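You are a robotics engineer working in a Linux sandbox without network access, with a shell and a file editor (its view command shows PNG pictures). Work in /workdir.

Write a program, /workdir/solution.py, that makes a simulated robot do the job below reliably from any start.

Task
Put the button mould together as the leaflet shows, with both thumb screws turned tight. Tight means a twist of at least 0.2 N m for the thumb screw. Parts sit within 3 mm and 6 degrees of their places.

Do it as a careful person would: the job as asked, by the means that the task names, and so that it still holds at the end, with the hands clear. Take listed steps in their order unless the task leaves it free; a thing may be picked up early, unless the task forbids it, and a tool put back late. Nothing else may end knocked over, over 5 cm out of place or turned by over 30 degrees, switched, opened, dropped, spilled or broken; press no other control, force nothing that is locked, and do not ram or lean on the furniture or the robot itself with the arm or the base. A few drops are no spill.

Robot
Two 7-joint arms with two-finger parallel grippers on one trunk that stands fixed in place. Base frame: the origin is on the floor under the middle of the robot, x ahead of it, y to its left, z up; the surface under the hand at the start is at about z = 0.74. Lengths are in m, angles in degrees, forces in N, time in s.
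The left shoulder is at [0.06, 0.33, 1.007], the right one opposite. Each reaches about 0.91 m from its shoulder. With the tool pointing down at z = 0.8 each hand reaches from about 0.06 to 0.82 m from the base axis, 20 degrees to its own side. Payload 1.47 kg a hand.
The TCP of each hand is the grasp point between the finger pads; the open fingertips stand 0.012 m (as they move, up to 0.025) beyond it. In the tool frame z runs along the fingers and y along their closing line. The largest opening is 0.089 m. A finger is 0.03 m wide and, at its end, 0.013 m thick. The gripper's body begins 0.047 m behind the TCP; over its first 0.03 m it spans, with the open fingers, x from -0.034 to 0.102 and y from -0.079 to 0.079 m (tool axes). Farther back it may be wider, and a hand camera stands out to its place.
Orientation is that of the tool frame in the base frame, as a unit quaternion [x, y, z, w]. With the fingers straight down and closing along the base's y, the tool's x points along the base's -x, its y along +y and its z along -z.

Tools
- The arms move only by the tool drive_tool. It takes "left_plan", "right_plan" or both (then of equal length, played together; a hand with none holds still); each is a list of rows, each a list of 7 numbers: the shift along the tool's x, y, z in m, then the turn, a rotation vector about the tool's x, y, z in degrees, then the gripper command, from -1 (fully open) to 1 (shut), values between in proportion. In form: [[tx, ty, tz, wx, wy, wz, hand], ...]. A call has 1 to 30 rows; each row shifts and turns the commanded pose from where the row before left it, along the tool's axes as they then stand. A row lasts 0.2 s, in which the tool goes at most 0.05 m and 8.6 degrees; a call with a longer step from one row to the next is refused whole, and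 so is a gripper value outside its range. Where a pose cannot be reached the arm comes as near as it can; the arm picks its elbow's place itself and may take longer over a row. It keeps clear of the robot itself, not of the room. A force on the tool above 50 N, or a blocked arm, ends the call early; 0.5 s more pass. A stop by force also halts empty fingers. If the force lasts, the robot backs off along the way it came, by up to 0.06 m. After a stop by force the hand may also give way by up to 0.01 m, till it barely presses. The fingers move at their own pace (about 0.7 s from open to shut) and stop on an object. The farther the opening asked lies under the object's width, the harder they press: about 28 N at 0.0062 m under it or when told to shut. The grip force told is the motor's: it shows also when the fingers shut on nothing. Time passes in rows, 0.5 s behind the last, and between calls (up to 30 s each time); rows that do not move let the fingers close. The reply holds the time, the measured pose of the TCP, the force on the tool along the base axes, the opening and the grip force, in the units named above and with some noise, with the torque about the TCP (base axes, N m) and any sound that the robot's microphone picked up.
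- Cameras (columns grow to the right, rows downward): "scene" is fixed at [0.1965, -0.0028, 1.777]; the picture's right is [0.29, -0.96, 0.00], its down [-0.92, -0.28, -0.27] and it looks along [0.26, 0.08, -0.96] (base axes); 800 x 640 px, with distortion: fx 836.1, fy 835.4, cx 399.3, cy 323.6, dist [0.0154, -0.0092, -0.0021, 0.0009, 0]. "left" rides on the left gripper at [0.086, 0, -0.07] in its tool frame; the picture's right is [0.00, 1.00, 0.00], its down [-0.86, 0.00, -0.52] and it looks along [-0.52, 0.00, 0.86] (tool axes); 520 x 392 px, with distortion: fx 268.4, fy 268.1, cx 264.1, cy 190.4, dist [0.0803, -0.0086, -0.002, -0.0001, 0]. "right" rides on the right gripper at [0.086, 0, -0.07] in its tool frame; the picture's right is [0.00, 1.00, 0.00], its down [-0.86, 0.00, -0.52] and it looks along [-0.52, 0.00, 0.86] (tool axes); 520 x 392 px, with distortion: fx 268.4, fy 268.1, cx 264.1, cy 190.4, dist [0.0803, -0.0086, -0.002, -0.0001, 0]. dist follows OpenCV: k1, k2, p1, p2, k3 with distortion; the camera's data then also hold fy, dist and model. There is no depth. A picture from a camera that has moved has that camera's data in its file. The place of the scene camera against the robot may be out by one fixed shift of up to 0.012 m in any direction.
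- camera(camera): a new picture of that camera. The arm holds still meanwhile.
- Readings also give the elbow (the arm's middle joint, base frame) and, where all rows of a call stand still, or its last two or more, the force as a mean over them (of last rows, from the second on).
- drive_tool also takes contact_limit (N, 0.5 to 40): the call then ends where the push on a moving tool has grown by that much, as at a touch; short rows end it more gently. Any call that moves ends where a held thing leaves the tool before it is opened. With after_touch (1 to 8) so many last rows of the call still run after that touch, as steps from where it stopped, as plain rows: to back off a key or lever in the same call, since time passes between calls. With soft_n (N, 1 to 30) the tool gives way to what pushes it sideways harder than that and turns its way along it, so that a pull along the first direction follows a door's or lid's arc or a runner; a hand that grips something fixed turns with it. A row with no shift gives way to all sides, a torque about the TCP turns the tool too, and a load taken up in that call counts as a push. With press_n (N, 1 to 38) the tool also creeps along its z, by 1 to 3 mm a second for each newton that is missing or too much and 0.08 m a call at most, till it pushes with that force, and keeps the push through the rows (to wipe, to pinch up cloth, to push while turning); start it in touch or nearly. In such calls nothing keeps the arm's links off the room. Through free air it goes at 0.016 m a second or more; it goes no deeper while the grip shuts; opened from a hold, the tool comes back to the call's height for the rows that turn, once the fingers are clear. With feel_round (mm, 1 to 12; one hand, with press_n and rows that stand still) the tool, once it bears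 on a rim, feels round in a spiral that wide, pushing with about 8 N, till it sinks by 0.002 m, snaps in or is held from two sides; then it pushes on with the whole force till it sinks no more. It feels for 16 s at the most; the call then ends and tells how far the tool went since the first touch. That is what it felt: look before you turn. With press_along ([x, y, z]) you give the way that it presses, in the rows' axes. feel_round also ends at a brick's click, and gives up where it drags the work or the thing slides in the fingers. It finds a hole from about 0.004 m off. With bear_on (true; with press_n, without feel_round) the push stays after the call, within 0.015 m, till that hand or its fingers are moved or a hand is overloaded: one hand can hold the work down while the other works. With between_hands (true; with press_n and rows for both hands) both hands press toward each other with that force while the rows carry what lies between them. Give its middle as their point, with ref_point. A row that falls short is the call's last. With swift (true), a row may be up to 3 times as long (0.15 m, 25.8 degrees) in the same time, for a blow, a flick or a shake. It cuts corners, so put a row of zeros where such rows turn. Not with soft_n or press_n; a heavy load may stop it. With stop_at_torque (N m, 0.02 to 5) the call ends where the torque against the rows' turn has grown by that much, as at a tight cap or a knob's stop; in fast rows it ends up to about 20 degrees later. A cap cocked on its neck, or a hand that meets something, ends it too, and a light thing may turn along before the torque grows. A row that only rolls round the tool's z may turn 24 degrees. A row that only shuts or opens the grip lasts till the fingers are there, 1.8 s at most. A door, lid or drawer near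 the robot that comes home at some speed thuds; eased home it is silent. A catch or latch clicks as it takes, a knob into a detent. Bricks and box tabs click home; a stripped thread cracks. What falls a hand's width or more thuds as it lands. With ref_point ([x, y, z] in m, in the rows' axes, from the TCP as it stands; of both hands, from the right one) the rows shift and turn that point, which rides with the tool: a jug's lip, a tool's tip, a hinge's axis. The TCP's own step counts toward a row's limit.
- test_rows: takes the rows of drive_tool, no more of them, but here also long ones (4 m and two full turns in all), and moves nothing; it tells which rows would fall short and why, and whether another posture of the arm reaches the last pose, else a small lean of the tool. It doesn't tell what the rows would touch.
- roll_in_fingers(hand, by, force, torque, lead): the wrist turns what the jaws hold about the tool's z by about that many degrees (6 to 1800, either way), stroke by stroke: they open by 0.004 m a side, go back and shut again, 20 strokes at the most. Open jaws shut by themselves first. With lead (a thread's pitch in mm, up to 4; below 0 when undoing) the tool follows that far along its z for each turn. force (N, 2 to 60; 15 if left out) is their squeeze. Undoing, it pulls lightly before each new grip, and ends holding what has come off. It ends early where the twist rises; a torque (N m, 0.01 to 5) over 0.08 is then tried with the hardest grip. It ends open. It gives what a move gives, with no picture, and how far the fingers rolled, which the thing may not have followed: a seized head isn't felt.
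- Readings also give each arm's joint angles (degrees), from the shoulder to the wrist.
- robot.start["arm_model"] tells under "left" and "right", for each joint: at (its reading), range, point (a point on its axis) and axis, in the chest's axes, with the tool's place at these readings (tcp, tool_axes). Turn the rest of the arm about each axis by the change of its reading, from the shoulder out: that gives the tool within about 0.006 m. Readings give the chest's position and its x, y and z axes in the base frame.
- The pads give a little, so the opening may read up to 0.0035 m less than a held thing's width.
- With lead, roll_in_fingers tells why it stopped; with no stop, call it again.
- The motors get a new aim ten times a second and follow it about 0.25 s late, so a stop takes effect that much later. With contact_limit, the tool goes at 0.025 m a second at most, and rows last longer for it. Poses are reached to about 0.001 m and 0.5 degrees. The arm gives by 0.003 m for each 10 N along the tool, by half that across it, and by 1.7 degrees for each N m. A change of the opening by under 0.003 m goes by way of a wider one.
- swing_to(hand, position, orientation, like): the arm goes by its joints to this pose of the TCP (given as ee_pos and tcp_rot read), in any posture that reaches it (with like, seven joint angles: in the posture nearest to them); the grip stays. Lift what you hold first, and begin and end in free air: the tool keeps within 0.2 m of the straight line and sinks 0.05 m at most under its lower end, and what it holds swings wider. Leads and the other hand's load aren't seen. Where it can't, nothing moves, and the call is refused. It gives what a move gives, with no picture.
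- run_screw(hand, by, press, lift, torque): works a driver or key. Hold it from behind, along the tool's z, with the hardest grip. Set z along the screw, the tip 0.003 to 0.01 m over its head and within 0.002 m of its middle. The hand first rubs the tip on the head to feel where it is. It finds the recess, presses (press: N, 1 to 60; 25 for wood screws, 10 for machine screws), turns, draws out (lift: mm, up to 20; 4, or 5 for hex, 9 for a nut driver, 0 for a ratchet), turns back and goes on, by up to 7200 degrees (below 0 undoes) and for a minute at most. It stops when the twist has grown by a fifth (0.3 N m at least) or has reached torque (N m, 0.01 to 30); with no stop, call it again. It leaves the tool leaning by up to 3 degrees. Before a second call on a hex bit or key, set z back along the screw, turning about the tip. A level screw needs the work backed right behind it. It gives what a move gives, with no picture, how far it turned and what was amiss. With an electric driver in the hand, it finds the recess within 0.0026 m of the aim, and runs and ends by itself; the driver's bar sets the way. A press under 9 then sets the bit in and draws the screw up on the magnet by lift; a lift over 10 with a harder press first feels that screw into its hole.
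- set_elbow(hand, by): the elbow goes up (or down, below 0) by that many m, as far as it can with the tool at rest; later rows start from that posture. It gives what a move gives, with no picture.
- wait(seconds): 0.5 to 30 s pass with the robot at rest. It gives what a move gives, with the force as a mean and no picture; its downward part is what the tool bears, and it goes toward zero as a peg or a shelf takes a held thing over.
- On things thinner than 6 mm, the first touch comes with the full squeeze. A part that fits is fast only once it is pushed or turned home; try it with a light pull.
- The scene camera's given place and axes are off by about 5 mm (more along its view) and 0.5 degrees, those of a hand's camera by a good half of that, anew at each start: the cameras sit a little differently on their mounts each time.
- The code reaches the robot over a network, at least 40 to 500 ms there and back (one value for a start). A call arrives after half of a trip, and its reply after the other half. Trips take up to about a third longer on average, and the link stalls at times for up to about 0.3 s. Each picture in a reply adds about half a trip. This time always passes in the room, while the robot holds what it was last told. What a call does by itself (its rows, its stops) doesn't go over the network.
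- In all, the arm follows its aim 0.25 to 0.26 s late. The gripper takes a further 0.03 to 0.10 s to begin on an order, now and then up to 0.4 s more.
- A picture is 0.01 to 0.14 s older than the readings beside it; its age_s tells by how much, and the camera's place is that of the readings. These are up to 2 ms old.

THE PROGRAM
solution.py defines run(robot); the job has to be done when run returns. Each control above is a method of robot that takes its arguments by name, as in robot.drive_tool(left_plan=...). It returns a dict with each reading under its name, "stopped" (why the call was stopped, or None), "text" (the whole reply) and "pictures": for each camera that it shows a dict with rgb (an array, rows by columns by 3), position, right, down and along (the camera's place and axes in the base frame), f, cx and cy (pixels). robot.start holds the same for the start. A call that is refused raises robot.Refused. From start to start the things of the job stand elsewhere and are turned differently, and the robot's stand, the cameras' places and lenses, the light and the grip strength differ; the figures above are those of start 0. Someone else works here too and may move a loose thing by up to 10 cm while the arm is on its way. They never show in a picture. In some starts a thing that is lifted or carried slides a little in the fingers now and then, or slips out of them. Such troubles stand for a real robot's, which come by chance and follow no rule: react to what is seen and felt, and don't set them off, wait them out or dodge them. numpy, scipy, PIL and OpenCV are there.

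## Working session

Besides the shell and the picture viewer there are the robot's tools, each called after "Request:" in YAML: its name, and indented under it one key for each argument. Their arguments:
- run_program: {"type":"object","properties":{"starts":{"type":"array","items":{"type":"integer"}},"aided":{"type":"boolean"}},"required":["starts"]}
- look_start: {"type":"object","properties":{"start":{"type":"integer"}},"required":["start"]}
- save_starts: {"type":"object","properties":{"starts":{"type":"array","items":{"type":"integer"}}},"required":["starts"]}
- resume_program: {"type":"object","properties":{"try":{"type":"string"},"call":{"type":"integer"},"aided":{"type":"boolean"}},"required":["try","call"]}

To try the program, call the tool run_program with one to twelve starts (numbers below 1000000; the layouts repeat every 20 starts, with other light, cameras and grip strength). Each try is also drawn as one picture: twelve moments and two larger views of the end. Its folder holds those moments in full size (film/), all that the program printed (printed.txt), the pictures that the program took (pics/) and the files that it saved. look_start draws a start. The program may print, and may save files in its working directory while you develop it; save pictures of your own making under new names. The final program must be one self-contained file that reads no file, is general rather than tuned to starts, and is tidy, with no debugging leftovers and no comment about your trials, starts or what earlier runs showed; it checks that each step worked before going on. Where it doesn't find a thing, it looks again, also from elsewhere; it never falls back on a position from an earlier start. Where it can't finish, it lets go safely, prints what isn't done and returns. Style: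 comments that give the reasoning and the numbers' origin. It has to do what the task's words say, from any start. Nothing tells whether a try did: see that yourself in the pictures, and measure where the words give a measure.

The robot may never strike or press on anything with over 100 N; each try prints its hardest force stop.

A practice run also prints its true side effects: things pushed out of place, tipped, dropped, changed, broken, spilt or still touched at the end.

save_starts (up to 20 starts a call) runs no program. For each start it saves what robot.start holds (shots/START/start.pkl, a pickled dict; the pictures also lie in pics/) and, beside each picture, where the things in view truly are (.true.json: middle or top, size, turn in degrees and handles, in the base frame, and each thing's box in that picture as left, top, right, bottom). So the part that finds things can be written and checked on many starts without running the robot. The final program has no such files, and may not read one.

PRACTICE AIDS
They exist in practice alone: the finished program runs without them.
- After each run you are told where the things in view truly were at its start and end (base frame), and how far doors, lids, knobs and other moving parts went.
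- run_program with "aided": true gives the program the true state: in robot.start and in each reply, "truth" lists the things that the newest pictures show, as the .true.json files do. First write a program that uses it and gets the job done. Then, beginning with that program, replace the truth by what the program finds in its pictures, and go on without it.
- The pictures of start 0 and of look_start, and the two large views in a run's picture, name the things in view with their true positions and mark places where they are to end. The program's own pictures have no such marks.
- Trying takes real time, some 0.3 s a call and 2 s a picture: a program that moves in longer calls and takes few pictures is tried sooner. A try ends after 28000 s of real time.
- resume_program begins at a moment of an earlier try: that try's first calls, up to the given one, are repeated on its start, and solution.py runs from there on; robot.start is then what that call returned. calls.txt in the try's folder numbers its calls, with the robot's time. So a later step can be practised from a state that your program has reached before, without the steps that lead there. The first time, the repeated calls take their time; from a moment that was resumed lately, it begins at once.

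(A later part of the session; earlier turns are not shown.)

Request:
run_program:
  starts: [6,9,12,14,15,16,18,19,11,17,1,22]
  aided: true

```text
start 6: the program ran to its end; ended at 886 s after 458 calls; force stops 0; side effects: none; picture: runs/014_start6/film.png
truly, at the start (base frame, m): guide pillar middle [0.322, 0.33, 0.778], turned 90.0 degrees; copper core middle [0.237, 0.178, 0.773], turned 116.0 degrees; die spring middle [0.433, 0.169, 0.751], turned 15.0 degrees; guide pillar middle [0.322, 0.283, 0.778], turned 90.0 degrees; copper core middle [0.487, 0.108, 0.773], turned -77.0 degrees; die spring middle [0.519, 0.155, 0.751], turned 85.0 degrees; guide pillar middle [0.322, 0.236, 0.778], turned 90.0 degrees; copper core middle [0.565, 0.226, 0.773], turned -36.0 degrees; die spring middle [0.25, 0.108, 0.751], turned -33.0 degrees; guide pillar middle [0.322, 0.189, 0.778], turned 90.0 degrees; copper core middle [0.225, 0.264, 0.773], turned -106.0 degrees; die spring middle [0.304, 0.126, 0.751], turned 160.0 degrees; brass locating pin middle [0.518, -0.055, 0.771], turned 70.0 degrees; stripper plate middle [0.318, -0.304, 0.777], turned -115.0 degrees; thumb screw middle [0.555, 0.304, 0.75], turned -171.0 degrees; thumb screw middle [0.243, -0.124, 0.75], turned -164.0 degrees
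truly, at the end (base frame, m): guide pillar middle [0.3, -0.076, 0.798], turned -15.0 degrees; copper core middle [0.363, -0.041, 0.793], turned 101.0 degrees; guide pillar middle [0.3, 0.056, 0.798], turned 45.0 degrees; die spring middle [0.3, -0.077, 0.791], turned -5.0 degrees; guide pillar middle [0.38, -0.076, 0.798], turned 60.0 degrees; copper core middle [0.316, -0.041, 0.793], turned -96.0 degrees; die spring middle [0.38, -0.075, 0.791], turned -49.0 degrees; copper core middle [0.316, 0.021, 0.793], turned 179.0 degrees; brass locating pin middle [0.296, -0.01, 0.791], turned 105.0 degrees; stripper plate middle [0.34, -0.01, 0.824], turned -90.0 degrees; thumb screw middle [0.34, -0.076, 0.812], turned 47.0 degrees; thumb screw middle [0.34, 0.056, 0.812], turned -12.0 degrees; empty jug shell middle [0.473, -0.602, 0.84], turned -70.0 degrees; parts block middle [0.35, 0.26, 0.749], turned -90.0 degrees; plate rest middle [0.318, -0.304, 0.747], turned -115.0 degrees; tip cushion middle [0.3, -0.585, 0.747], turned 90.0 degrees
The mould is assembled and both screws are tight.
calls 458 sim 885.8 real 1571 cpu 99

start 9: the program ran to its end; ended at 1180 s after 501 calls; force stops 0; side effects: none; picture: runs/014_start9/film.png
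truly, at the start (base frame, m): guide pillar middle [0.311, 0.385, 0.778], turned 91.0 degrees; copper core middle [0.232, 0.445, 0.773], turned 105.0 degrees; die spring middle [0.424, 0.219, 0.751], turned -69.0 degrees; guide pillar middle [0.312, 0.338, 0.778], turned 91.0 degrees; copper core middle [0.506, 0.259, 0.773], turned 133.0 degrees; die spring middle [0.553, 0.203, 0.751], turned 47.0 degrees; guide pillar middle [0.313, 0.291, 0.778], turned 91.0 degrees; copper core middle [0.642, 0.329, 0.773], turned -48.0 degrees; die spring middle [0.226, 0.335, 0.751], turned -175.0 degrees; guide pillar middle [0.314, 0.244, 0.778], turned 91.0 degrees; copper core middle [0.295, 0.191, 0.773], turned 148.0 degrees; die spring middle [0.612, 0.386, 0.751], turned -164.0 degrees; brass locating pin middle [0.468, 0.0, 0.771], turned 85.0 degrees; stripper plate middle [0.372, -0.199, 0.777], turned -118.0 degrees; thumb screw middle [0.553, 0.089, 0.75], turned 28.0 degrees; thumb screw middle [0.544, -0.03, 0.75], turned 131.0 degrees
truly, at the end (base frame, m): guide pillar middle [0.3, -0.026, 0.798], turned 0.0 degrees; copper core middle [0.316, 0.071, 0.793], turned -30.0 degrees; guide pillar middle [0.3, 0.106, 0.798], turned 45.0 degrees; copper core middle [0.364, 0.009, 0.793], turned 88.0 degrees; guide pillar middle [0.38, -0.026, 0.798], turned 59.0 degrees; copper core middle [0.316, 0.009, 0.793], turned -123.0 degrees; guide pillar middle [0.38, 0.106, 0.798], turned 59.0 degrees; copper core middle [0.364, 0.071, 0.793], turned 133.0 degrees; brass locating pin middle [0.296, 0.04, 0.791], turned 75.0 degrees; stripper plate middle [0.339, 0.04, 0.824], turned -90.0 degrees; thumb screw middle [0.34, 0.106, 0.812], turned 10.0 degrees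; thumb screw middle [0.34, -0.026, 0.812], turned -39.0 degrees; empty jug shell middle [0.473, -0.552, 0.84], turned -70.0 degrees; parts block middle [0.34, 0.315, 0.749], turned -89.0 degrees; tip cushion middle [0.3, -0.535, 0.747], turned 90.0 degrees; plate rest middle [0.372, -0.199, 0.747], turned -118.0 degrees
While fitting spring 3: the spring is not seen where it was.
The mould is assembled and both screws are tight.
calls 501 sim 1179.3 real 1902 cpu 120

start 12: the program ran to its end; ended at 1239 s after 624 calls; force stops 0; side effects: none; picture: runs/014_start12/film.png
truly, at the start (base frame, m): guide pillar middle [0.422, 0.38, 0.778], turned 90.0 degrees; copper core middle [0.49, 0.178, 0.773], turned 5.0 degrees; die spring middle [0.531, 0.228, 0.751], turned 83.0 degrees; guide pillar middle [0.422, 0.333, 0.778], turned 90.0 degrees; copper core middle [0.571, 0.374, 0.773], turned -68.0 degrees; die spring middle [0.329, 0.092, 0.751], turned 32.0 degrees; guide pillar middle [0.422, 0.286, 0.778], turned 90.0 degrees; copper core middle [0.568, 0.46, 0.773], turned -72.0 degrees; die spring middle [0.388, 0.172, 0.751], turned -72.0 degrees; guide pillar middle [0.422, 0.239, 0.778], turned 90.0 degrees; copper core middle [0.338, -0.072, 0.773], turned 111.0 degrees; die spring middle [0.358, 0.237, 0.751], turned -151.0 degrees; brass locating pin middle [0.596, 0.018, 0.771], turned 83.0 degrees; stripper plate middle [0.507, -0.202, 0.777], turned -124.0 degrees; thumb screw middle [0.586, 0.102, 0.75], turned -49.0 degrees; thumb screw middle [0.581, 0.171, 0.75], turned 88.0 degrees
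truly, at the end (base frame, m): guide pillar middle [0.4, -0.026, 0.798], turned 32.0 degrees; copper core middle [0.464, 0.071, 0.793], turned -10.0 degrees; die spring middle [0.399, -0.026, 0.791], turned 114.0 degrees; guide pillar middle [0.4, 0.106, 0.798], turned 65.0 degrees; copper core middle [0.416, 0.071, 0.793], turned -158.0 degrees; die spring middle [0.48, -0.026, 0.791], turned 48.0 degrees; guide pillar middle [0.48, -0.026, 0.798], turned 85.0 degrees; copper core middle [0.416, 0.009, 0.793], turned -42.0 degrees; guide pillar middle [0.48, 0.106, 0.798], turned 29.0 degrees; copper core middle [0.464, 0.009, 0.793], turned 111.0 degrees; die spring middle [0.4, 0.106, 0.791], turned 135.0 degrees; brass locating pin middle [0.396, 0.04, 0.791], turned 45.0 degrees; stripper plate middle [0.44, 0.04, 0.824], turned -90.0 degrees; thumb screw middle [0.44, -0.026, 0.812], turned -21.0 degrees; thumb screw middle [0.44, 0.106, 0.812], turned 60.0 degrees; tip cushion middle [0.4, -0.535, 0.747], turned 90.0 degrees
While fitting pillar 1: the pillar stopped 23 mm short of its seat.
While fitting thumb screw 2: no thumb screw was found.
The mould is assembled and both screws are tight.
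calls 624 sim 1239.4 real 2260 cpu 187

start 14: the program ran to its end; ended at 1011 s after 541 calls; force stops 0; side effects: none; picture: runs/014_start14/film.png
truly, at the start (base frame, m): guide pillar middle [0.372, 0.33, 0.778], turned 90.0 degrees; copper core middle [0.494, 0.335, 0.773], turned 27.0 degrees; die spring middle [0.483, 0.211, 0.751], turned -94.0 degrees; guide pillar middle [0.372, 0.283, 0.778], turned 90.0 degrees; copper core middle [0.509, 0.155, 0.773], turned 93.0 degrees; die spring middle [0.667, 0.382, 0.751], turned 112.0 degrees; guide pillar middle [0.372, 0.236, 0.778], turned 90.0 degrees; copper core middle [0.413, 0.428, 0.773], turned 110.0 degrees; die spring middle [0.547, 0.255, 0.751], turned 143.0 degrees; guide pillar middle [0.372, 0.189, 0.778], turned 90.0 degrees; copper core middle [0.514, 0.42, 0.773], turned -34.0 degrees; die spring middle [0.309, 0.231, 0.751], turned -84.0 degrees; brass locating pin middle [0.522, -0.034, 0.771], turned 85.0 degrees; stripper plate middle [0.459, -0.29, 0.777], turned -55.0 degrees; thumb screw middle [0.387, -0.145, 0.75], turned 91.0 degrees; thumb screw middle [0.378, 0.123, 0.75], turned -93.0 degrees
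truly, at the end (base frame, m): guide pillar middle [0.35, -0.075, 0.798], turned 33.0 degrees; copper core middle [0.414, -0.041, 0.793], turned -17.0 degrees; guide pillar middle [0.35, 0.056, 0.798], turned 45.0 degrees; copper core middle [0.414, 0.022, 0.793], turned 78.0 degrees; die spring middle [0.35, -0.076, 0.791], turned 38.0 degrees; guide pillar middle [0.43, -0.076, 0.798], turned 60.0 degrees; copper core middle [0.366, 0.021, 0.793], turned 7.0 degrees; die spring middle [0.349, 0.056, 0.791], turned 98.0 degrees; guide pillar middle [0.43, 0.057, 0.798], turned 34.0 degrees; copper core middle [0.366, -0.041, 0.793], turned -109.0 degrees; brass locating pin middle [0.346, -0.01, 0.791], turned 120.0 degrees; stripper plate middle [0.389, -0.01, 0.824], turned -90.0 degrees; thumb screw middle [0.39, 0.056, 0.812], turned 87.0 degrees; thumb screw middle [0.39, -0.076, 0.812], turned -5.0 degrees; parts block middle [0.4, 0.26, 0.749], turned -90.0 degrees; tip cushion middle [0.35, -0.585, 0.747], turned 90.0 degrees
While fitting spring 1: the spring is not seen where it was.
The mould is assembled and both screws are tight.
calls 541 sim 1010.8 real 1829 cpu 150

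start 15: the program ran to its end; ended at 1185 s after 523 calls; force stops 0; side effects: none; picture: runs/014_start15/film.png
truly, at the start (base frame, m): guide pillar middle [0.508, 0.359, 0.778], turned 104.0 degrees; copper core middle [0.648, 0.131, 0.773], turned -1.0 degrees; die spring middle [0.803, 0.341, 0.751], turned 45.0 degrees; guide pillar middle [0.519, 0.313, 0.778], turned 104.0 degrees; copper core middle [0.676, 0.379, 0.773], turned -42.0 degrees; die spring middle [0.441, 0.276, 0.751], turned -141.0 degrees; guide pillar middle [0.53, 0.268, 0.778], turned 104.0 degrees; copper core middle [0.734, 0.144, 0.773], turned -59.0 degrees; die spring middle [0.498, 0.145, 0.751], turned -111.0 degrees; guide pillar middle [0.541, 0.222, 0.778], turned 104.0 degrees; copper core middle [0.751, 0.074, 0.773], turned 125.0 degrees; die spring middle [0.707, -0.104, 0.751], turned 40.0 degrees; brass locating pin middle [0.678, 0.005, 0.771], turned 96.0 degrees; stripper plate middle [0.528, -0.285, 0.777], turned -109.0 degrees; thumb screw middle [0.681, -0.218, 0.75], turned -175.0 degrees; thumb screw middle [0.556, -0.15, 0.75], turned -105.0 degrees
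truly, at the end (base frame, m): guide pillar middle [0.5, -0.075, 0.798], turned 31.0 degrees; copper core middle [0.564, 0.021, 0.793], turned -16.0 degrees; die spring middle [0.5, -0.076, 0.791], turned 92.0 degrees; guide pillar middle [0.5, 0.056, 0.798], turned 60.0 degrees; copper core middle [0.516, -0.041, 0.793], turned -103.0 degrees; die spring middle [0.501, 0.056, 0.791], turned -172.0 degrees; guide pillar middle [0.58, -0.076, 0.798], turned 135.0 degrees; copper core middle [0.516, 0.021, 0.793], turned -74.0 degrees; guide pillar middle [0.58, 0.056, 0.798], turned 104.0 degrees; copper core middle [0.564, -0.041, 0.793], turned 109.0 degrees; die spring middle [0.58, -0.075, 0.791], turned 87.0 degrees; brass locating pin middle [0.496, -0.01, 0.791], turned -30.0 degrees; stripper plate middle [0.54, -0.009, 0.824], turned -90.0 degrees; thumb screw middle [0.54, 0.056, 0.812], turned 0.0 degrees; thumb screw middle [0.54, -0.076, 0.812], turned -43.0 degrees; tip cushion middle [0.5, -0.585, 0.747], turned 90.0 degrees
The mould is assembled and both screws are tight.
calls 523 sim 1184.3 real 1931 cpu 153

start 16: the program ran to its end; ended at 1084 s after 470 calls; force stops 0; side effects: none; picture: runs/014_start16/film.png
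truly, at the start (base frame, m): guide pillar middle [0.36, 0.324, 0.778], turned 92.0 degrees; copper core middle [0.37, 0.425, 0.773], turned 154.0 degrees; die spring middle [0.281, 0.207, 0.751], turned -70.0 degrees; guide pillar middle [0.361, 0.277, 0.778], turned 92.0 degrees; copper core middle [0.635, 0.379, 0.773], turned 63.0 degrees; die spring middle [0.474, 0.22, 0.751], turned 12.0 degrees; guide pillar middle [0.363, 0.23, 0.778], turned 92.0 degrees; copper core middle [0.286, 0.274, 0.773], turned 74.0 degrees; die spring middle [0.647, 0.316, 0.751], turned 16.0 degrees; guide pillar middle [0.365, 0.183, 0.778], turned 92.0 degrees; copper core middle [0.609, 0.067, 0.773], turned 111.0 degrees; die spring middle [0.567, 0.341, 0.751], turned -154.0 degrees; brass locating pin middle [0.53, -0.036, 0.771], turned 91.0 degrees; stripper plate middle [0.518, -0.29, 0.777], turned -119.0 degrees; thumb screw middle [0.52, 0.108, 0.75], turned 110.0 degrees; thumb screw middle [0.582, -0.045, 0.75], turned -107.0 degrees
truly, at the end (base frame, m): guide pillar middle [0.35, -0.076, 0.798], turned 30.0 degrees; copper core middle [0.366, 0.021, 0.793], turned 79.0 degrees; guide pillar middle [0.35, 0.056, 0.798], turned 60.0 degrees; copper core middle [0.366, -0.042, 0.793], turned -12.0 degrees; die spring middle [0.43, 0.056, 0.791], turned 46.0 degrees; guide pillar middle [0.43, -0.076, 0.798], turned 79.0 degrees; copper core middle [0.414, -0.041, 0.793], turned 29.0 degrees; die spring middle [0.35, -0.076, 0.791], turned -31.0 degrees; guide pillar middle [0.43, 0.056, 0.798], turned 30.0 degrees; copper core middle [0.414, 0.021, 0.793], turned 96.0 degrees; brass locating pin middle [0.346, -0.01, 0.791], turned 105.0 degrees; stripper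 plate middle [0.39, -0.01, 0.824], turned -90.0 degrees; thumb screw middle [0.39, 0.056, 0.812], turned 30.0 degrees; thumb screw middle [0.39, -0.076, 0.812], turned -75.0 degrees; parts block middle [0.39, 0.255, 0.749], turned -88.0 degrees; tip cushion middle [0.35, -0.585, 0.747], turned 90.0 degrees
The mould is assembled and both screws are tight.
calls 470 sim 1083.8 real 1825 cpu 104

start 18: the program ran to its end; ended at 936 s after 513 calls; force stops 0; side effects: none; picture: runs/014_start18/film.png
truly, at the start (base frame, m): guide pillar middle [0.431, 0.349, 0.778], turned 92.0 degrees; copper core middle [0.646, 0.191, 0.773], turned -28.0 degrees; die spring middle [0.636, 0.119, 0.751], turned -4.0 degrees; guide pillar middle [0.432, 0.302, 0.778], turned 92.0 degrees; copper core middle [0.682, 0.308, 0.773], turned -34.0 degrees; die spring middle [0.493, 0.136, 0.751], turned 17.0 degrees; guide pillar middle [0.434, 0.255, 0.778], turned 92.0 degrees; copper core middle [0.57, 0.408, 0.773], turned 106.0 degrees; die spring middle [0.618, 0.033, 0.751], turned -170.0 degrees; guide pillar middle [0.435, 0.208, 0.778], turned 92.0 degrees; copper core middle [0.445, 0.127, 0.773], turned 98.0 degrees; die spring middle [0.591, 0.325, 0.751], turned 8.0 degrees; brass locating pin middle [0.568, 0.021, 0.771], turned 90.0 degrees; stripper plate middle [0.491, -0.315, 0.777], turned -96.0 degrees; thumb screw middle [0.358, 0.203, 0.749], turned 153.0 degrees; thumb screw middle [0.641, -0.062, 0.75], turned 148.0 degrees
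truly, at the end (base frame, m): guide pillar middle [0.4, -0.076, 0.798], turned 31.0 degrees; copper core middle [0.464, -0.041, 0.793], turned -58.0 degrees; die spring middle [0.4, 0.057, 0.791], turned -34.0 degrees; guide pillar middle [0.4, 0.056, 0.798], turned 58.0 degrees; copper core middle [0.417, 0.021, 0.793], turned -79.0 degrees; die spring middle [0.48, 0.056, 0.791], turned -14.0 degrees; guide pillar middle [0.48, -0.076, 0.798], turned 59.0 degrees; copper core middle [0.416, -0.041, 0.793], turned 32.0 degrees; guide pillar middle [0.48, 0.056, 0.798], turned 59.0 degrees; copper core middle [0.464, 0.021, 0.793], turned 82.0 degrees; brass locating pin middle [0.396, -0.01, 0.791], turned 105.0 degrees; stripper plate middle [0.441, -0.01, 0.824], turned -90.0 degrees; thumb screw middle [0.44, 0.056, 0.812], turned 87.0 degrees; thumb screw middle [0.44, -0.076, 0.812], turned -40.0 degrees; parts block middle [0.46, 0.279, 0.749], turned -88.0 degrees; tip cushion middle [0.4, -0.585, 0.747], turned 90.0 degrees
The mould is assembled and both screws are tight.
calls 513 sim 936.1 real 1661 cpu 106

start 19: the program ran to its end; ended at 1327 s after 652 calls; force stops 0; side effects: none; picture: runs/014_start19/film.png
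truly, at the start (base frame, m): guide pillar middle [0.422, 0.33, 0.778], turned 90.0 degrees; copper core middle [0.56, 0.312, 0.773], turned -88.0 degrees; die spring middle [0.35, 0.399, 0.751], turned -146.0 degrees; guide pillar middle [0.422, 0.283, 0.778], turned 90.0 degrees; copper core middle [0.77, 0.191, 0.773], turned -160.0 degrees; die spring middle [0.639, 0.048, 0.751], turned -75.0 degrees; guide pillar middle [0.422, 0.236, 0.778], turned 90.0 degrees; copper core middle [0.337, 0.186, 0.773], turned 75.0 degrees; die spring middle [0.433, 0.125, 0.751], turned -65.0 degrees; guide pillar middle [0.422, 0.189, 0.778], turned 90.0 degrees; copper core middle [0.621, 0.131, 0.773], turned 173.0 degrees; die spring middle [0.649, -0.103, 0.751], turned -90.0 degrees; brass locating pin middle [0.574, -0.007, 0.771], turned 85.0 degrees; stripper plate middle [0.507, -0.234, 0.777], turned -99.0 degrees; thumb screw middle [0.639, -0.158, 0.75], turned 62.0 degrees; thumb screw middle [0.635, 0.258, 0.75], turned -120.0 degrees
truly, at the end (base frame, m): guide pillar middle [0.4, -0.076, 0.798], turned 11.0 degrees; copper core middle [0.416, 0.021, 0.793], turned -131.0 degrees; die spring middle [0.4, -0.076, 0.791], turned 124.0 degrees; guide pillar middle [0.4, 0.056, 0.798], turned 45.0 degrees; copper core middle [0.416, -0.041, 0.793], turned 95.0 degrees; guide pillar middle [0.48, -0.076, 0.798], turned 64.0 degrees; copper core middle [0.464, -0.041, 0.793], turned 45.0 degrees; guide pillar middle [0.48, 0.056, 0.798], turned 30.0 degrees; copper core middle [0.464, 0.021, 0.793], turned 155.0 degrees; die spring middle [0.48, -0.076, 0.791], turned -119.0 degrees; brass locating pin middle [0.396, -0.01, 0.791], turned 145.0 degrees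; stripper plate middle [0.44, -0.01, 0.824], turned -90.0 degrees; thumb screw middle [0.44, 0.056, 0.812], turned -18.0 degrees; thumb screw middle [0.44, -0.076, 0.812], turned -131.0 degrees; parts block middle [0.45, 0.26, 0.749], turned -90.0 degrees; tip cushion middle [0.4, -0.585, 0.747], turned 90.0 degrees
While fitting core 1: the core stopped 14 mm short of its seat.
While fitting locating pin 1: stopped in row 6 (right hand): the held thing left the tool; the commanded pose is now the measured one.
While fitting pillar 2: the pillar stopped 23 mm short of its seat.
The mould is assembled and both screws are tight.
calls 652 sim 1326.6 real 2336 cpu 193

start 11: the program ran to its end; ended at 941 s after 482 calls; force stops 0; side effects: none; picture: runs/014_start11/film.png
truly, at the start (base frame, m): guide pillar middle [0.322, 0.33, 0.778], turned 90.0 degrees; copper core middle [0.326, 0.131, 0.773], turned 179.0 degrees; die spring middle [0.392, 0.393, 0.751], turned -7.0 degrees; guide pillar middle [0.322, 0.283, 0.778], turned 90.0 degrees; copper core middle [0.413, 0.131, 0.773], turned 119.0 degrees; die spring middle [0.272, 0.166, 0.751], turned -178.0 degrees; guide pillar middle [0.322, 0.236, 0.778], turned 90.0 degrees; copper core middle [0.329, 0.395, 0.773], turned -129.0 degrees; die spring middle [0.479, 0.253, 0.751], turned -70.0 degrees; guide pillar middle [0.322, 0.189, 0.778], turned 90.0 degrees; copper core middle [0.254, 0.307, 0.773], turned -118.0 degrees; die spring middle [0.395, -0.153, 0.751], turned 44.0 degrees; brass locating pin middle [0.51, -0.036, 0.771], turned 112.0 degrees; stripper plate middle [0.318, -0.286, 0.777], turned -66.0 degrees; thumb screw middle [0.557, 0.295, 0.75], turned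 -151.0 degrees; thumb screw middle [0.51, -0.28, 0.75], turned -64.0 degrees
truly, at the end (base frame, m): guide pillar middle [0.3, -0.076, 0.798], turned 15.0 degrees; copper core middle [0.364, 0.021, 0.793], turned 164.0 degrees; die spring middle [0.3, -0.076, 0.791], turned -111.0 degrees; guide pillar middle [0.3, 0.056, 0.798], turned 45.0 degrees; copper core middle [0.364, -0.041, 0.793], turned 104.0 degrees; die spring middle [0.381, 0.056, 0.791], turned -164.0 degrees; guide pillar middle [0.38, -0.076, 0.798], turned 60.0 degrees; copper core middle [0.316, -0.041, 0.793], turned 171.0 degrees; die spring middle [0.301, 0.056, 0.791], turned -115.0 degrees; guide pillar middle [0.38, 0.056, 0.798], turned 15.0 degrees; copper core middle [0.316, 0.021, 0.793], turned -148.0 degrees; die spring middle [0.38, -0.075, 0.791], turned 89.0 degrees; brass locating pin middle [0.296, -0.01, 0.791], turned 150.0 degrees; stripper plate middle [0.34, -0.01, 0.824], turned -90.0 degrees; thumb screw middle [0.34, 0.056, 0.812], turned 70.0 degrees; thumb screw middle [0.34, -0.076, 0.812], turned 24.0 degrees
The mould is assembled and both screws are tight.
calls 482 sim 941.0 real 1705 cpu 108

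start 17: the program ran to its end; ended at 1173 s after 507 calls; force stops 0; side effects: none; picture: runs/014_start17/film.png
truly, at the start (base frame, m): guide pillar middle [0.368, 0.364, 0.778], turned 77.0 degrees; copper core middle [0.645, 0.393, 0.773], turned -98.0 degrees; die spring middle [0.255, 0.408, 0.751], turned -107.0 degrees; guide pillar middle [0.357, 0.318, 0.778], turned 77.0 degrees; copper core middle [0.567, 0.308, 0.773], turned 171.0 degrees; die spring middle [0.412, 0.424, 0.751], turned -94.0 degrees; guide pillar middle [0.346, 0.272, 0.778], turned 77.0 degrees; copper core middle [0.461, 0.147, 0.773], turned -163.0 degrees; die spring middle [0.489, 0.309, 0.751], turned 15.0 degrees; guide pillar middle [0.336, 0.227, 0.778], turned 77.0 degrees; copper core middle [0.484, 0.223, 0.773], turned 91.0 degrees; die spring middle [0.245, 0.081, 0.751], turned 161.0 degrees; brass locating pin middle [0.487, -0.045, 0.771], turned 85.0 degrees; stripper plate middle [0.427, -0.277, 0.777], turned -56.0 degrees; thumb screw middle [0.26, 0.247, 0.75], turned -9.0 degrees; thumb screw middle [0.259, 0.144, 0.75], turned -88.0 degrees
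truly, at the end (base frame, m): guide pillar middle [0.3, -0.076, 0.798], turned -30.0 degrees; copper core middle [0.316, -0.041, 0.793], turned -172.0 degrees; guide pillar middle [0.3, 0.056, 0.798], turned 30.0 degrees; copper core middle [0.316, 0.021, 0.793], turned 126.0 degrees; die spring middle [0.3, -0.077, 0.791], turned -122.0 degrees; guide pillar middle [0.38, -0.076, 0.798], turned 45.0 degrees; copper core middle [0.364, 0.021, 0.793], turned -178.0 degrees; guide pillar middle [0.38, 0.056, 0.798], turned 8.0 degrees; copper core middle [0.364, -0.041, 0.793], turned 59.0 degrees; brass locating pin middle [0.296, -0.01, 0.791], turned 120.0 degrees; stripper plate middle [0.34, -0.01, 0.824], turned -90.0 degrees; thumb screw middle [0.34, -0.076, 0.812], turned 88.0 degrees; thumb screw middle [0.34, 0.056, 0.812], turned 13.0 degrees; empty jug shell middle [0.473, -0.602, 0.84], turned -70.0 degrees; parts block middle [0.379, 0.289, 0.749], turned -103.0 degrees; tip cushion middle [0.3, -0.585, 0.747], turned 90.0 degrees
While fitting spring 1: the spring is not seen where it was.
The mould is assembled and both screws are tight.
calls 507 sim 1172.4 real 2045 cpu 138

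start 1: the program ran to its end; ended at 1211 s after 514 calls; force stops 0; side effects: none; picture: runs/014_start1/film.png
truly, at the start (base frame, m): guide pillar middle [0.541, 0.341, 0.778], turned 87.0 degrees; copper core middle [0.464, 0.185, 0.773], turned 124.0 degrees; die spring middle [0.466, 0.357, 0.751], turned 153.0 degrees; guide pillar middle [0.538, 0.294, 0.778], turned 87.0 degrees; copper core middle [0.446, 0.087, 0.773], turned 91.0 degrees; die spring middle [0.656, 0.204, 0.751], turned 144.0 degrees; guide pillar middle [0.535, 0.248, 0.778], turned 87.0 degrees; copper core middle [0.664, 0.123, 0.773], turned -140.0 degrees; die spring middle [0.445, 0.252, 0.751], turned -113.0 degrees; guide pillar middle [0.533, 0.201, 0.778], turned 87.0 degrees; copper core middle [0.6, -0.154, 0.773], turned 32.0 degrees; die spring middle [0.807, 0.398, 0.751], turned 117.0 degrees; brass locating pin middle [0.679, -0.076, 0.771], turned 92.0 degrees; stripper plate middle [0.515, -0.295, 0.777], turned -62.0 degrees; thumb screw middle [0.674, -0.22, 0.75], turned 4.0 degrees; thumb screw middle [0.428, 0.008, 0.75], turned -26.0 degrees
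truly, at the end (base frame, m): guide pillar middle [0.5, -0.076, 0.798], turned 49.0 degrees; copper core middle [0.516, 0.021, 0.793], turned 109.0 degrees; die spring middle [0.5, 0.056, 0.791], turned 101.0 degrees; guide pillar middle [0.5, 0.056, 0.798], turned 59.0 degrees; copper core middle [0.564, 0.021, 0.793], turned 96.0 degrees; die spring middle [0.58, 0.056, 0.791], turned 98.0 degrees; guide pillar middle [0.58, -0.076, 0.798], turned 78.0 degrees; copper core middle [0.516, -0.041, 0.793], turned -127.0 degrees; guide pillar middle [0.58, 0.056, 0.798], turned 14.0 degrees; copper core middle [0.564, -0.041, 0.793], turned 51.0 degrees; brass locating pin middle [0.496, -0.01, 0.791], turned 105.0 degrees; stripper plate middle [0.541, -0.01, 0.824], turned -90.0 degrees; thumb screw middle [0.54, -0.076, 0.812], turned 118.0 degrees; thumb screw middle [0.54, 0.056, 0.812], turned 121.0 degrees; plate rest middle [0.515, -0.295, 0.747], turned -62.0 degrees; parts block middle [0.565, 0.27, 0.749], turned -94.0 degrees
While fitting core 4: a swing of the left arm was stopped: stopped (left hand): the held thing left the tool; the commanded pose is now the measured one.
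The mould is assembled and both screws are tight.
calls 514 sim 1211.1 real 2108 cpu 138

start 22: the program ran to its end; ended at 1041 s after 523 calls; force stops 0; side effects: none; picture: runs/014_start22/film.png
truly, at the start (base frame, m): guide pillar middle [0.395, 0.368, 0.778], turned 96.0 degrees; copper core middle [0.559, 0.356, 0.773], turned -17.0 degrees; die spring middle [0.504, 0.471, 0.751], turned 83.0 degrees; guide pillar middle [0.4, 0.321, 0.778], turned 96.0 degrees; copper core middle [0.617, 0.056, 0.773], turned -153.0 degrees; die spring middle [0.622, 0.343, 0.751], turned 64.0 degrees; guide pillar middle [0.405, 0.274, 0.778], turned 96.0 degrees; copper core middle [0.312, 0.258, 0.773], turned -18.0 degrees; die spring middle [0.35, 0.484, 0.751], turned 173.0 degrees; guide pillar middle [0.41, 0.228, 0.778], turned 96.0 degrees; copper core middle [0.353, 0.427, 0.773], turned 130.0 degrees; die spring middle [0.616, -0.013, 0.751], turned -85.0 degrees; brass locating pin middle [0.515, 0.068, 0.771], turned 93.0 degrees; stripper plate middle [0.408, -0.229, 0.777], turned -97.0 degrees; thumb screw middle [0.567, 0.252, 0.75], turned -115.0 degrees; thumb screw middle [0.277, 0.081, 0.75], turned -150.0 degrees
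truly, at the end (base frame, m): guide pillar middle [0.35, -0.026, 0.798], turned 11.0 degrees; copper core middle [0.366, 0.071, 0.793], turned -62.0 degrees; guide pillar middle [0.35, 0.106, 0.798], turned 46.0 degrees; copper core middle [0.414, 0.072, 0.793], turned -168.0 degrees; guide pillar middle [0.43, -0.026, 0.798], turned 123.0 degrees; copper core middle [0.414, 0.009, 0.793], turned -48.0 degrees; guide pillar middle [0.43, 0.106, 0.798], turned 137.0 degrees; copper core middle [0.366, 0.01, 0.793], turned 55.0 degrees; brass locating pin middle [0.346, 0.04, 0.791], turned 72.0 degrees; stripper plate middle [0.39, 0.041, 0.824], turned -90.0 degrees; thumb screw middle [0.39, 0.106, 0.812], turned 91.0 degrees; thumb screw middle [0.39, -0.026, 0.812], turned -34.0 degrees; empty jug shell middle [0.524, -0.552, 0.84], turned -70.0 degrees; tip cushion middle [0.35, -0.535, 0.747], turned 90.0 degrees; parts block middle [0.43, 0.3, 0.749], turned -84.0 degrees; plate rest middle [0.408, -0.229, 0.747], turned -97.0 degrees
The mould is assembled and both screws are tight.
calls 523 sim 1041.1 real 1765 cpu 110
```

```bash
cd /workdir; for r in 014_start12 014_start19; do echo == $r; grep -n "TROUBLE" runs/$r/trace.txt; done; n=$(grep -n "TROUBLE" runs/014_start12/trace.txt | head -1 | cut -d: -f1); sed -n "$((n-48)),$((n))p" runs/014_start12/trace.txt | cut -c1-220; cat tmp/t22.py; python3 tmp/t22.py 014_start12
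```

```text
== 014_start12
296:NOTE TROUBLE the pillar stopped 23 mm short of its seat
677:NOTE TROUBLE no thumb screw was found
== 014_start19
130:NOTE TROUBLE the core stopped 14 mm short of its seat
291:NOTE TROUBLE stopped in row 6 (right hand): the held thing left the tool; the commanded pose is now the measured one
432:NOTE TROUBLE the pillar stopped 23 mm short of its seat
  #193 drive_tool left t=300.2 [421.9 239.4 848.6] F [-0.4, 0.3, 0.1] o 0.0338 {} |  
  #194 drive_tool left t=302.6 [421.8 241.1 804.4] F [-0.3, -0.2, 0.5] o 0.0338 {'contact_limit': 8} |  
  #195 drive_tool left t=303.8 [421.6 241.  804.5] F [-1.1, 0.1, 0.6] o 0.0118 {} |  
NOTE hold pillar [[-1.0, 0.0, 0.00173, 0.00126], [0.0, 1.0, 0.0, 0.0], [-0.00173, 0.0, -1.0, 0.0645], [0.0, 0.0, 0.0, 1.0]]
  #196 camera left
  #197 drive_tool left t=305.2 [422.4 240.5 833. ] F [0.1, 0.0, -1.3] o 0.0118 {} |  
  #198 drive_tool left t=306.7 [423.2 240.  930.4] F [0.1, -0.5, -0.9] o 0.0114 {} |  
  #199 camera left
  #200 swing_to left t=308.9 [480.1 107.3 929.5] F [0.1, -0.5, -0.3] o 0.0114 {} |  
  #201 drive_tool left t=310.9 [480.8 106.5 860.4] F [0.1, 0.7, -1.1] o 0.0114 {} |  
  #202 drive_tool left t=311.7 [480.8 106.3 860.3] F [-0.8, 0.1, 0.3] o 0.0114 {} |  
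  #203 drive_tool left t=312.5 [479.8 106.8 859.8] F [-0.4, 0.3, -1.1] o 0.0114 {} |  
  #204 camera left
  #205 drive_tool left t=314.1 [479.9 106.2 849.1] F [1.1, 0.7, 0.1] o 0.0114 {'contact_limit': 5} | stopped in row 2 (left hand): the force on the tool changed by as much as was asked; the commanded pose now lies on the
NOTE left over [-0.1 -0.9 24.6]
  #206 drive_tool left t=331.4 [481.6 106.8 848.1] F [-0.3, 1.3, 3.7] o 0.0114 {'press_n': 3, 'feel_round': 3} |  {'the left tool went since the first touch': [0.0017, 0.0004, -0.001]}
NOTE left over [ 1.6 -0.3 23.6]
  #207 drive_tool left t=332.2 [478.4 106.5 857.1] F [1.2, 1.5, -2.4] o 0.0114 {} |  
  #208 drive_tool left t=333.0 [480.1 106.6 860.2] F [-0.5, -0.2, -0.7] o 0.0114 {} |  
  #209 camera left
  #210 drive_tool left t=334.7 [481.8 107.5 848.3] F [-0.1, -0.7, 0.3] o 0.0121 {'contact_limit': 5} | stopped in row 3 (left hand): the force on the tool changed by as much as was asked; the commanded pose now lies on t
NOTE left over [ 1.8  0.4 23.8]
  #211 drive_tool left t=351.9 [477.5 108.1 847.3] F [2.1, -1.0, 2.8] o 0.0121 {'press_n': 3, 'feel_round': 6} |  {'the left tool went since the first touch': [-0.0038, 0.0004, -0.0008]}
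NOTE left over [-2.5  1.  22.8]
  #212 drive_tool left t=353.6 [478.1 108.7 928.8] F [0.1, 0.6, -0.9] o 0.0121 {} |  
  #213 swing_to left t=355.5 [422.5 238.1 930. ] F [-0.3, -0.1, -2.1] o 0.0121 {} |  
  #214 drive_tool left t=356.9 [424.2 242.3 843.4] F [-0.5, -0.7, 9.0] o 0.0121 {} |  
  #215 drive_tool left t=357.7 [425.5 239.1 842.5] F [-1.0, -0.3, 17.1] o 0.0121 {} |  
  #216 drive_tool left t=358.6 [422.3 240.8 838.5] F [3.2, 0.8, 16.2] o 0.0121 {} |  
  #217 drive_tool left t=359.4 [422.2 241.1 838.4] F [3.1, 0.6, 16.9] o 0.0121 {} |  
  #218 camera left
  #219 drive_tool left t=360.9 [422.1 241.3 833.1] F [0.3, 0.1, -0.6] o 0.0116 {'contact_limit': 5} | stopped in row 2 (left hand): the force on the tool changed by as much as was asked; the commanded pose now lies on th
NOTE left over [ 0.5  0.3 28.6]
  #220 drive_tool left t=381.1 [419.1 240.7 815.7] F [-2.7, -1.3, 1.2] o 0.0116 {'press_n': 3, 'feel_round': 3} |  {'the left tool went since the first touch': [-0.003, 0.0001, -0.0003]}
NOTE left over [-2.5 -0.3 11.2]
  #221 drive_tool left t=381.9 [421.3 240.2 837. ] F [-0.6, 0.0, -1.2] o 0.0116 {} |  
  #222 drive_tool left t=383.5 [421.5 241.6 836.4] F [0.0, 0.6, -0.8] o 0.0116 {} |  
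  #223 drive_tool left t=384.3 [422.4 241.  838.1] F [0.5, 1.0, 0.9] o 0.0116 {} |  
  #224 drive_tool left t=385.1 [421.6 241.9 836.9] F [0.1, -0.4, -1.3] o 0.0116 {} |  
  #225 camera left
  #226 drive_tool left t=386.4 [421.3 242.1 832.8] F [-0.4, -0.5, -0.8] o 0.0116 {'contact_limit': 5} | stopped in row 2 (left hand): the force on the tool changed by as much as was asked; the commanded pose now lies on 
NOTE left over [-0.3  1.1 28.3]
  #227 drive_tool left t=392.3 [420.5 241.5 815.8] F [0.0, -0.7, -0.1] o 0.0116 {'press_n': 3, 'feel_round': 6} | stopped in row 2 (left hand): it sank and bears again, or is held from two sides; the commanded pose is no
NOTE left over [-1.1  0.5 11.3]
  #228 drive_tool left t=393.3 [420.5 241.5 815.8] F [-1.1, -0.1, 0.3] o 0.0338 {} |  
  #229 drive_tool left t=394.5 [420.4 241.2 836. ] F [0.1, 0.8, 0.6] o 0.0338 {} |  
  #230 camera left
  #231 drive_tool left t=396.1 [419.4 241.6 929.5] F [-0.2, 0.4, -0.1] o 0.0338 {} |  
NOTE TROUBLE the pillar stopped 23 mm short of its seat
import sys,glob; sys.path.insert(0,'/workdir')
from dev_world import *
# for each camera picture while holding: the true middle of the held thing in the tool frame
def flush(head,rows):
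    if not rows: return
    p=np.array([r[0] for r in rows])
    if ALL or np.ptp(p,axis=0).max()>2.4 or len(rows)!=3 or (rows[-1][1] and 'screw' not in head) or ('screw' in head and rows[-1][1]>2) or abs(p[-1,0])>2.8 and 'screw' not in head: print('  ',head,*[f"{np.round(r[0],1)}t{r[1]}" for r in rows])
ALL='all' in sys.argv
for f in sorted(glob.glob(f'runs/{sys.argv[1]}*/log.pkl')):
    L=pickle.load(open(f,'rb')); rd=dict(L[0]['reply']); print(f); rows=[]; head=''
    for e in L[1:]:
        r=e['reply']
        if e['name']!='camera': rd.update({k:v for k,v in r.items() if k.startswith(('left_','right_'))}); continue
        h=e['args']['camera']
        if rd[h+'_gripper_force']<5: 
            flush(head,rows); rows=[]
            continue
        T=shift(rd[h+'_ee_pos']); T[:3,:3]=Rotation.from_quat(rd[h+'_tcp_rot']).as_matrix()
        c=[(np.linalg.norm(np.array(o['centre'])-T[:3,3]),o) for o in r['truth'] if o['name'] in NAMES or o['name']=='stripper plate']
        if not c: continue
        d,o=min(c,key=lambda x:x[0])
        if not rows: head=f"{o['name'][-6:]:7}{h[0]} #{e['n']}"
        rows.append((carry(inverse(T),np.array([o['centre']]))[0]*1000,o['tilt']))
    flush(head,rows)
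runs/014_start12/log.pkl
    screw l #49 [25.  -0.2 16.1]t81 [24.8  0.2 16.5]t81 [24.8 -0.2 16.7]t81
   r core r #96 [ 1.2  0.6 18.3]t1 [ 1.5  0.5 18.9]t1 [ 1.3  0.3 19.4]t1
   r core l #128 [-1.4 -0.3 19.5]t1 [-1.6 -0.2 20.5]t1 [-1.4 -0.3 20.2]t1
   r core l #154 [ 1.9 -0.2 25.3]t0 [ 2.2 -0.1 24.9]t0 [ 2.8  0.2 27.7]t0
   ng pin l #175 [ 0.1 -0.4 39.7]t1 [ 0.5 -0.4 39.6]t1 [-0.2 -0.7 39.1]t1
   pillar l #196 [ 2.   0.6 26.5]t0 [ 2.2  0.3 50.4]t1 [ 1.1 -0.1 50.8]t1 [ 0.7 -0.3 50.2]t1 [ 1.1 -1.3 42.4]t2 [ 2.   0.3 37.9]t2
```

```bash
cd /workdir; python3 tmp/t22.py 014_start19;  python3 tmp/t22.py 014_start1/; T=runs/014_start19/trace.txt; sed -n "96,130p;270,300p" $T | cut -c1-200
```

```text
runs/014_start19/log.pkl
    screw r #47 [36.3  0.3 13.2]t81 [35.9 -0.6 13.5]t81 [36.5 -0.3 13.9]t81
   r core l #71 [ 0.3  0.1 18.7]t0 [ 0.3 -0.5 31.2]t0 [ 0.2  0.6 32.9]t1 [ 0.2 -0.1 32.8]t0 [ 0.8 -0.8 33.1]t2
   r core l #148 [-0.3 -0.2 19.7]t0 [ 0.4  0.3 20.2]t0 [-0.4 -0.2 20.2]t1
   r core l #201 [ 4.8  0.2 22.6]t1 [ 4.1  0.3 22.8]t1 [ 4.8  0.2 23.4]t1
   ng pin r #223 [-1.2  0.  40.4]t0
   pillar l #276 [ 3.4  0.1 27.5]t1 [ 3.4  0.3 27.7]t0 [ 3.3  0.1 27.1]t0
   pillar l #307 [ 0.1 -0.3 27.1]t0 [-0.1  0.2 54. ]t0 [-0.4  0.1 54.2]t1 [-0.1 -0.2 51.5]t0 [-0.5  0.1 42.2]t2
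  #73 drive_tool left t=135.6 [618.5 129.7 916.2] F [-0.1, -0.2, -3.1] o 0.027 {} |  
  #74 camera left
  #75 swing_to left t=137.0 [463.5  21.9 918.6] F [-0.2, 0.7, -2.6] o 0.027 {} |  
  #76 drive_tool left t=138.2 [465.2  21.6 847.5] F [-0.3, 0.1, -2.3] o 0.027 {} |  
  #77 drive_tool left t=139.0 [464.3  20.8 847.7] F [0.9, 0.4, -2.4] o 0.027 {} |  
  #78 drive_tool left t=139.8 [463.1  20.2 847.9] F [-1.1, 0.8, -3.0] o 0.027 {} |  
  #79 drive_tool left t=140.6 [463.5  21.7 847.9] F [0.0, 0.3, -1.9] o 0.027 {} |  
  #80 camera left
  #81 drive_tool left t=142.6 [463.8  20.8 826.8] F [1.3, 0.3, -2.3] o 0.027 {'contact_limit': 5} | stopped in row 4 (left hand): the force on the tool changed by as much as was asked; the commanded p
NOTE left over [ 0.12 -0.45 14.1 ]
  #82 drive_tool left t=159.6 [464.3  21.2 829.8] F [-1.2, -0.7, -2.4] o 0.027 {'press_n': 3, 'feel_round': 3} |  {'the left tool went since the first touch': [0.0006, 0.0007, 0.0029]}
NOTE left over [ 0.62 -0.05 17.1 ]
  #83 drive_tool left t=160.4 [463.4  20.5 847.4] F [0.0, -0.8, -2.1] o 0.027 {} |  
  #84 drive_tool left t=161.3 [464.6  21.1 847.9] F [-0.6, -0.6, -2.8] o 0.027 {} |  
  #85 drive_tool left t=162.1 [462.8  21.5 847.7] F [-0.2, -0.5, -2.7] o 0.027 {} |  
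  #86 drive_tool left t=162.9 [463.6  21.1 846.8] F [0.1, 0.8, -2.7] o 0.027 {} |  
  #87 camera left
  #88 drive_tool left t=164.9 [464.   20.8 826.6] F [0.7, -0.2, -1.8] o 0.027 {'contact_limit': 5} | stopped in row 4 (left hand): the force on the tool changed by as much as was asked; the commanded 
NOTE left over [ 0.32 -0.45 13.9 ]
  #89 drive_tool left t=181.9 [463.6  20.5 826.6] F [2.4, 1.9, 2.1] o 0.027 {'press_n': 3, 'feel_round': 6} |  {'the left tool went since the first touch': [-0.001, -0.0003, -0.0001]}
NOTE left over [-0.08 -0.75 13.9 ]
  #90 drive_tool left t=183.5 [461.8  19.  916.8] F [-0.2, 0.0, -2.5] o 0.027 {} |  
  #91 swing_to left t=184.8 [621.  131.  918.8] F [-0.2, -0.8, -2.3] o 0.027 {} |  
  #92 drive_tool left t=186.2 [619.7 132.2 808.8] F [-0.3, 0.1, -2.9] o 0.027 {} |  
  #93 drive_tool left t=187.0 [621.6 131.3 807.5] F [-0.8, 0.5, -3.2] o 0.027 {} |  
  #94 drive_tool left t=187.8 [621.1 130.6 807.1] F [-0.2, 1.0, -1.6] o 0.027 {} |  
  #95 drive_tool left t=188.6 [620.9 130.7 807.1] F [0.1, -0.3, -3.1] o 0.027 {} |  
  #96 camera left
  #97 drive_tool left t=189.9 [621.4 131.3 806.7] F [0.4, 0.6, -2.1] o 0.027 {'contact_limit': 5} | stopped in row 2 (left hand): the force on the tool changed by as much as was asked; the commanded p
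NOTE left over [ 0.7  0.1 14. ]
  #98 drive_tool left t=190.9 [620.  130.8 806.5] F [0.1, 0.4, -0.5] o 0.049 {} |  
  #99 drive_tool left t=192.1 [620.7 130.7 827. ] F [0.6, -0.6, 0.2] o 0.049 {} |  
  #100 camera left
  #101 drive_tool left t=193.7 [618.4 131.3 919.1] F [0.0, 0.3, -0.5] o 0.049 {} |  
NOTE TROUBLE the core stopped 14 mm short of its seat
NOTE left over [ 0.07 -0.12  0.  ]
  #210 drive_tool left t=368.1 [418.1 -40.5 817.2] F [-0.9, -0.2, -0.4] o 0.0353 {} |  
  #211 drive_tool left t=369.3 [418.1 -40.6 837.3] F [-0.3, -0.1, -0.7] o 0.0353 {} |  
  #212 camera left
  #213 drive_tool left t=370.7 [418.2 -40.9 920.2] F [0.6, -0.5, -0.2] o 0.0353 {} |  
NOTE seat core 1 [0.   0.   0.55] 0.0 0.61
NOTE plan locating pin right [(0, 0.4, 32), (0, 1.4, 18)]
  #214 drive_tool right t=375.6 [ 330.7 -419.9 1080.4] F [0.1, 0.0, -0.4] o 0.0325 {} |  
  #215 swing_to left t=377.7 [ 300.5  299.7 1081.2] F [-0.7, -0.4, 0.3] o 0.0353 {} |  
  #216 swing_to right t=379.8 [573.5  -5.7 935.4] F [-0.4, -0.5, 0.6] o 0.0325 {} |  
  #217 camera right
NOTE check locating pin [573.49  -6.03 740.  ] [ 0.31 -1.85  0.  ] 1.0
  #218 drive_tool right t=381.5 [572.9  -7.6 834.8] F [0.0, 0.1, 0.5] o 0.0325 {} |  
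  #219 camera right
NOTE check locating pin [573.79  -7.88 740.  ] [0.2  1.04 0.  ] 0.85
  #220 drive_tool right t=382.6 [573.7  -7.2 834.2] F [0.4, 0.7, -0.4] o 0.0325 {} |  
  #221 drive_tool right t=384.2 [574.6  -6.1 811.3] F [0.2, 0.6, 0.1] o 0.0325 {'contact_limit': 8} |  
  #222 drive_tool right t=385.4 [574.6  -6.1 811.4] F [0.3, 0.5, 0.3] o 0.01 {} |  
NOTE hold locating pin [[-1.0, 0.0, -0.0027, -0.00095], [0.0, 1.0, 0.0, 0.0], [0.0027, 0.0, -1.0, 0.0714], [0.0, 0.0, 0.0, 1.0]]
  #223 camera right
  #224 drive_tool right t=387.6 [575.8  -7.3 861.2] F [0.6, -0.7, 0.3] o 0.0002 {} | stopped in row 6 (right hand): the held thing left the tool; the commanded pose is now the measured one 
NOTE TROUBLE stopped in row 6 (right hand): the held thing left the tool; the commanded pose is now the measured one
  #225 drive_tool right t=388.6 [575.8  -7.3 861.1] F [-0.2, -0.7, -0.2] o 0.0079 {} |  
  #226 drive_tool right t=389.9 [576.1  -6.6 904.7] F [0.1, -1.0, -0.3] o 0.0079 {} |  
  #227 drive_tool right t=391.2 [576.5  -6.6 904.7] F [0.5, 0.3, -0.4] o 0.0888 {} |  
  #228 drive_tool left t=392.4 [ 301.2  299.3 1080.8] F [0.1, -0.5, 0.6] o 0.0888 {} |  
  #229 swing_to right t=394.9 [ 588.2 -227.6 1065.8] F [0.7, -0.4, -0.7] o 0.0888 {} |  
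  #230 camera right
  #231 swing_to right t=396.9 [ 337.9 -227.6 1066.5] F [0.3, 0.4, -0.7] o 0.0888 {} |  
  #232 camera right
  #233 swing_to right t=398.7 [ 331.1 -419.2 1080.4] F [0.4, -0.5, 0.3] o 0.0888 {} |  
```

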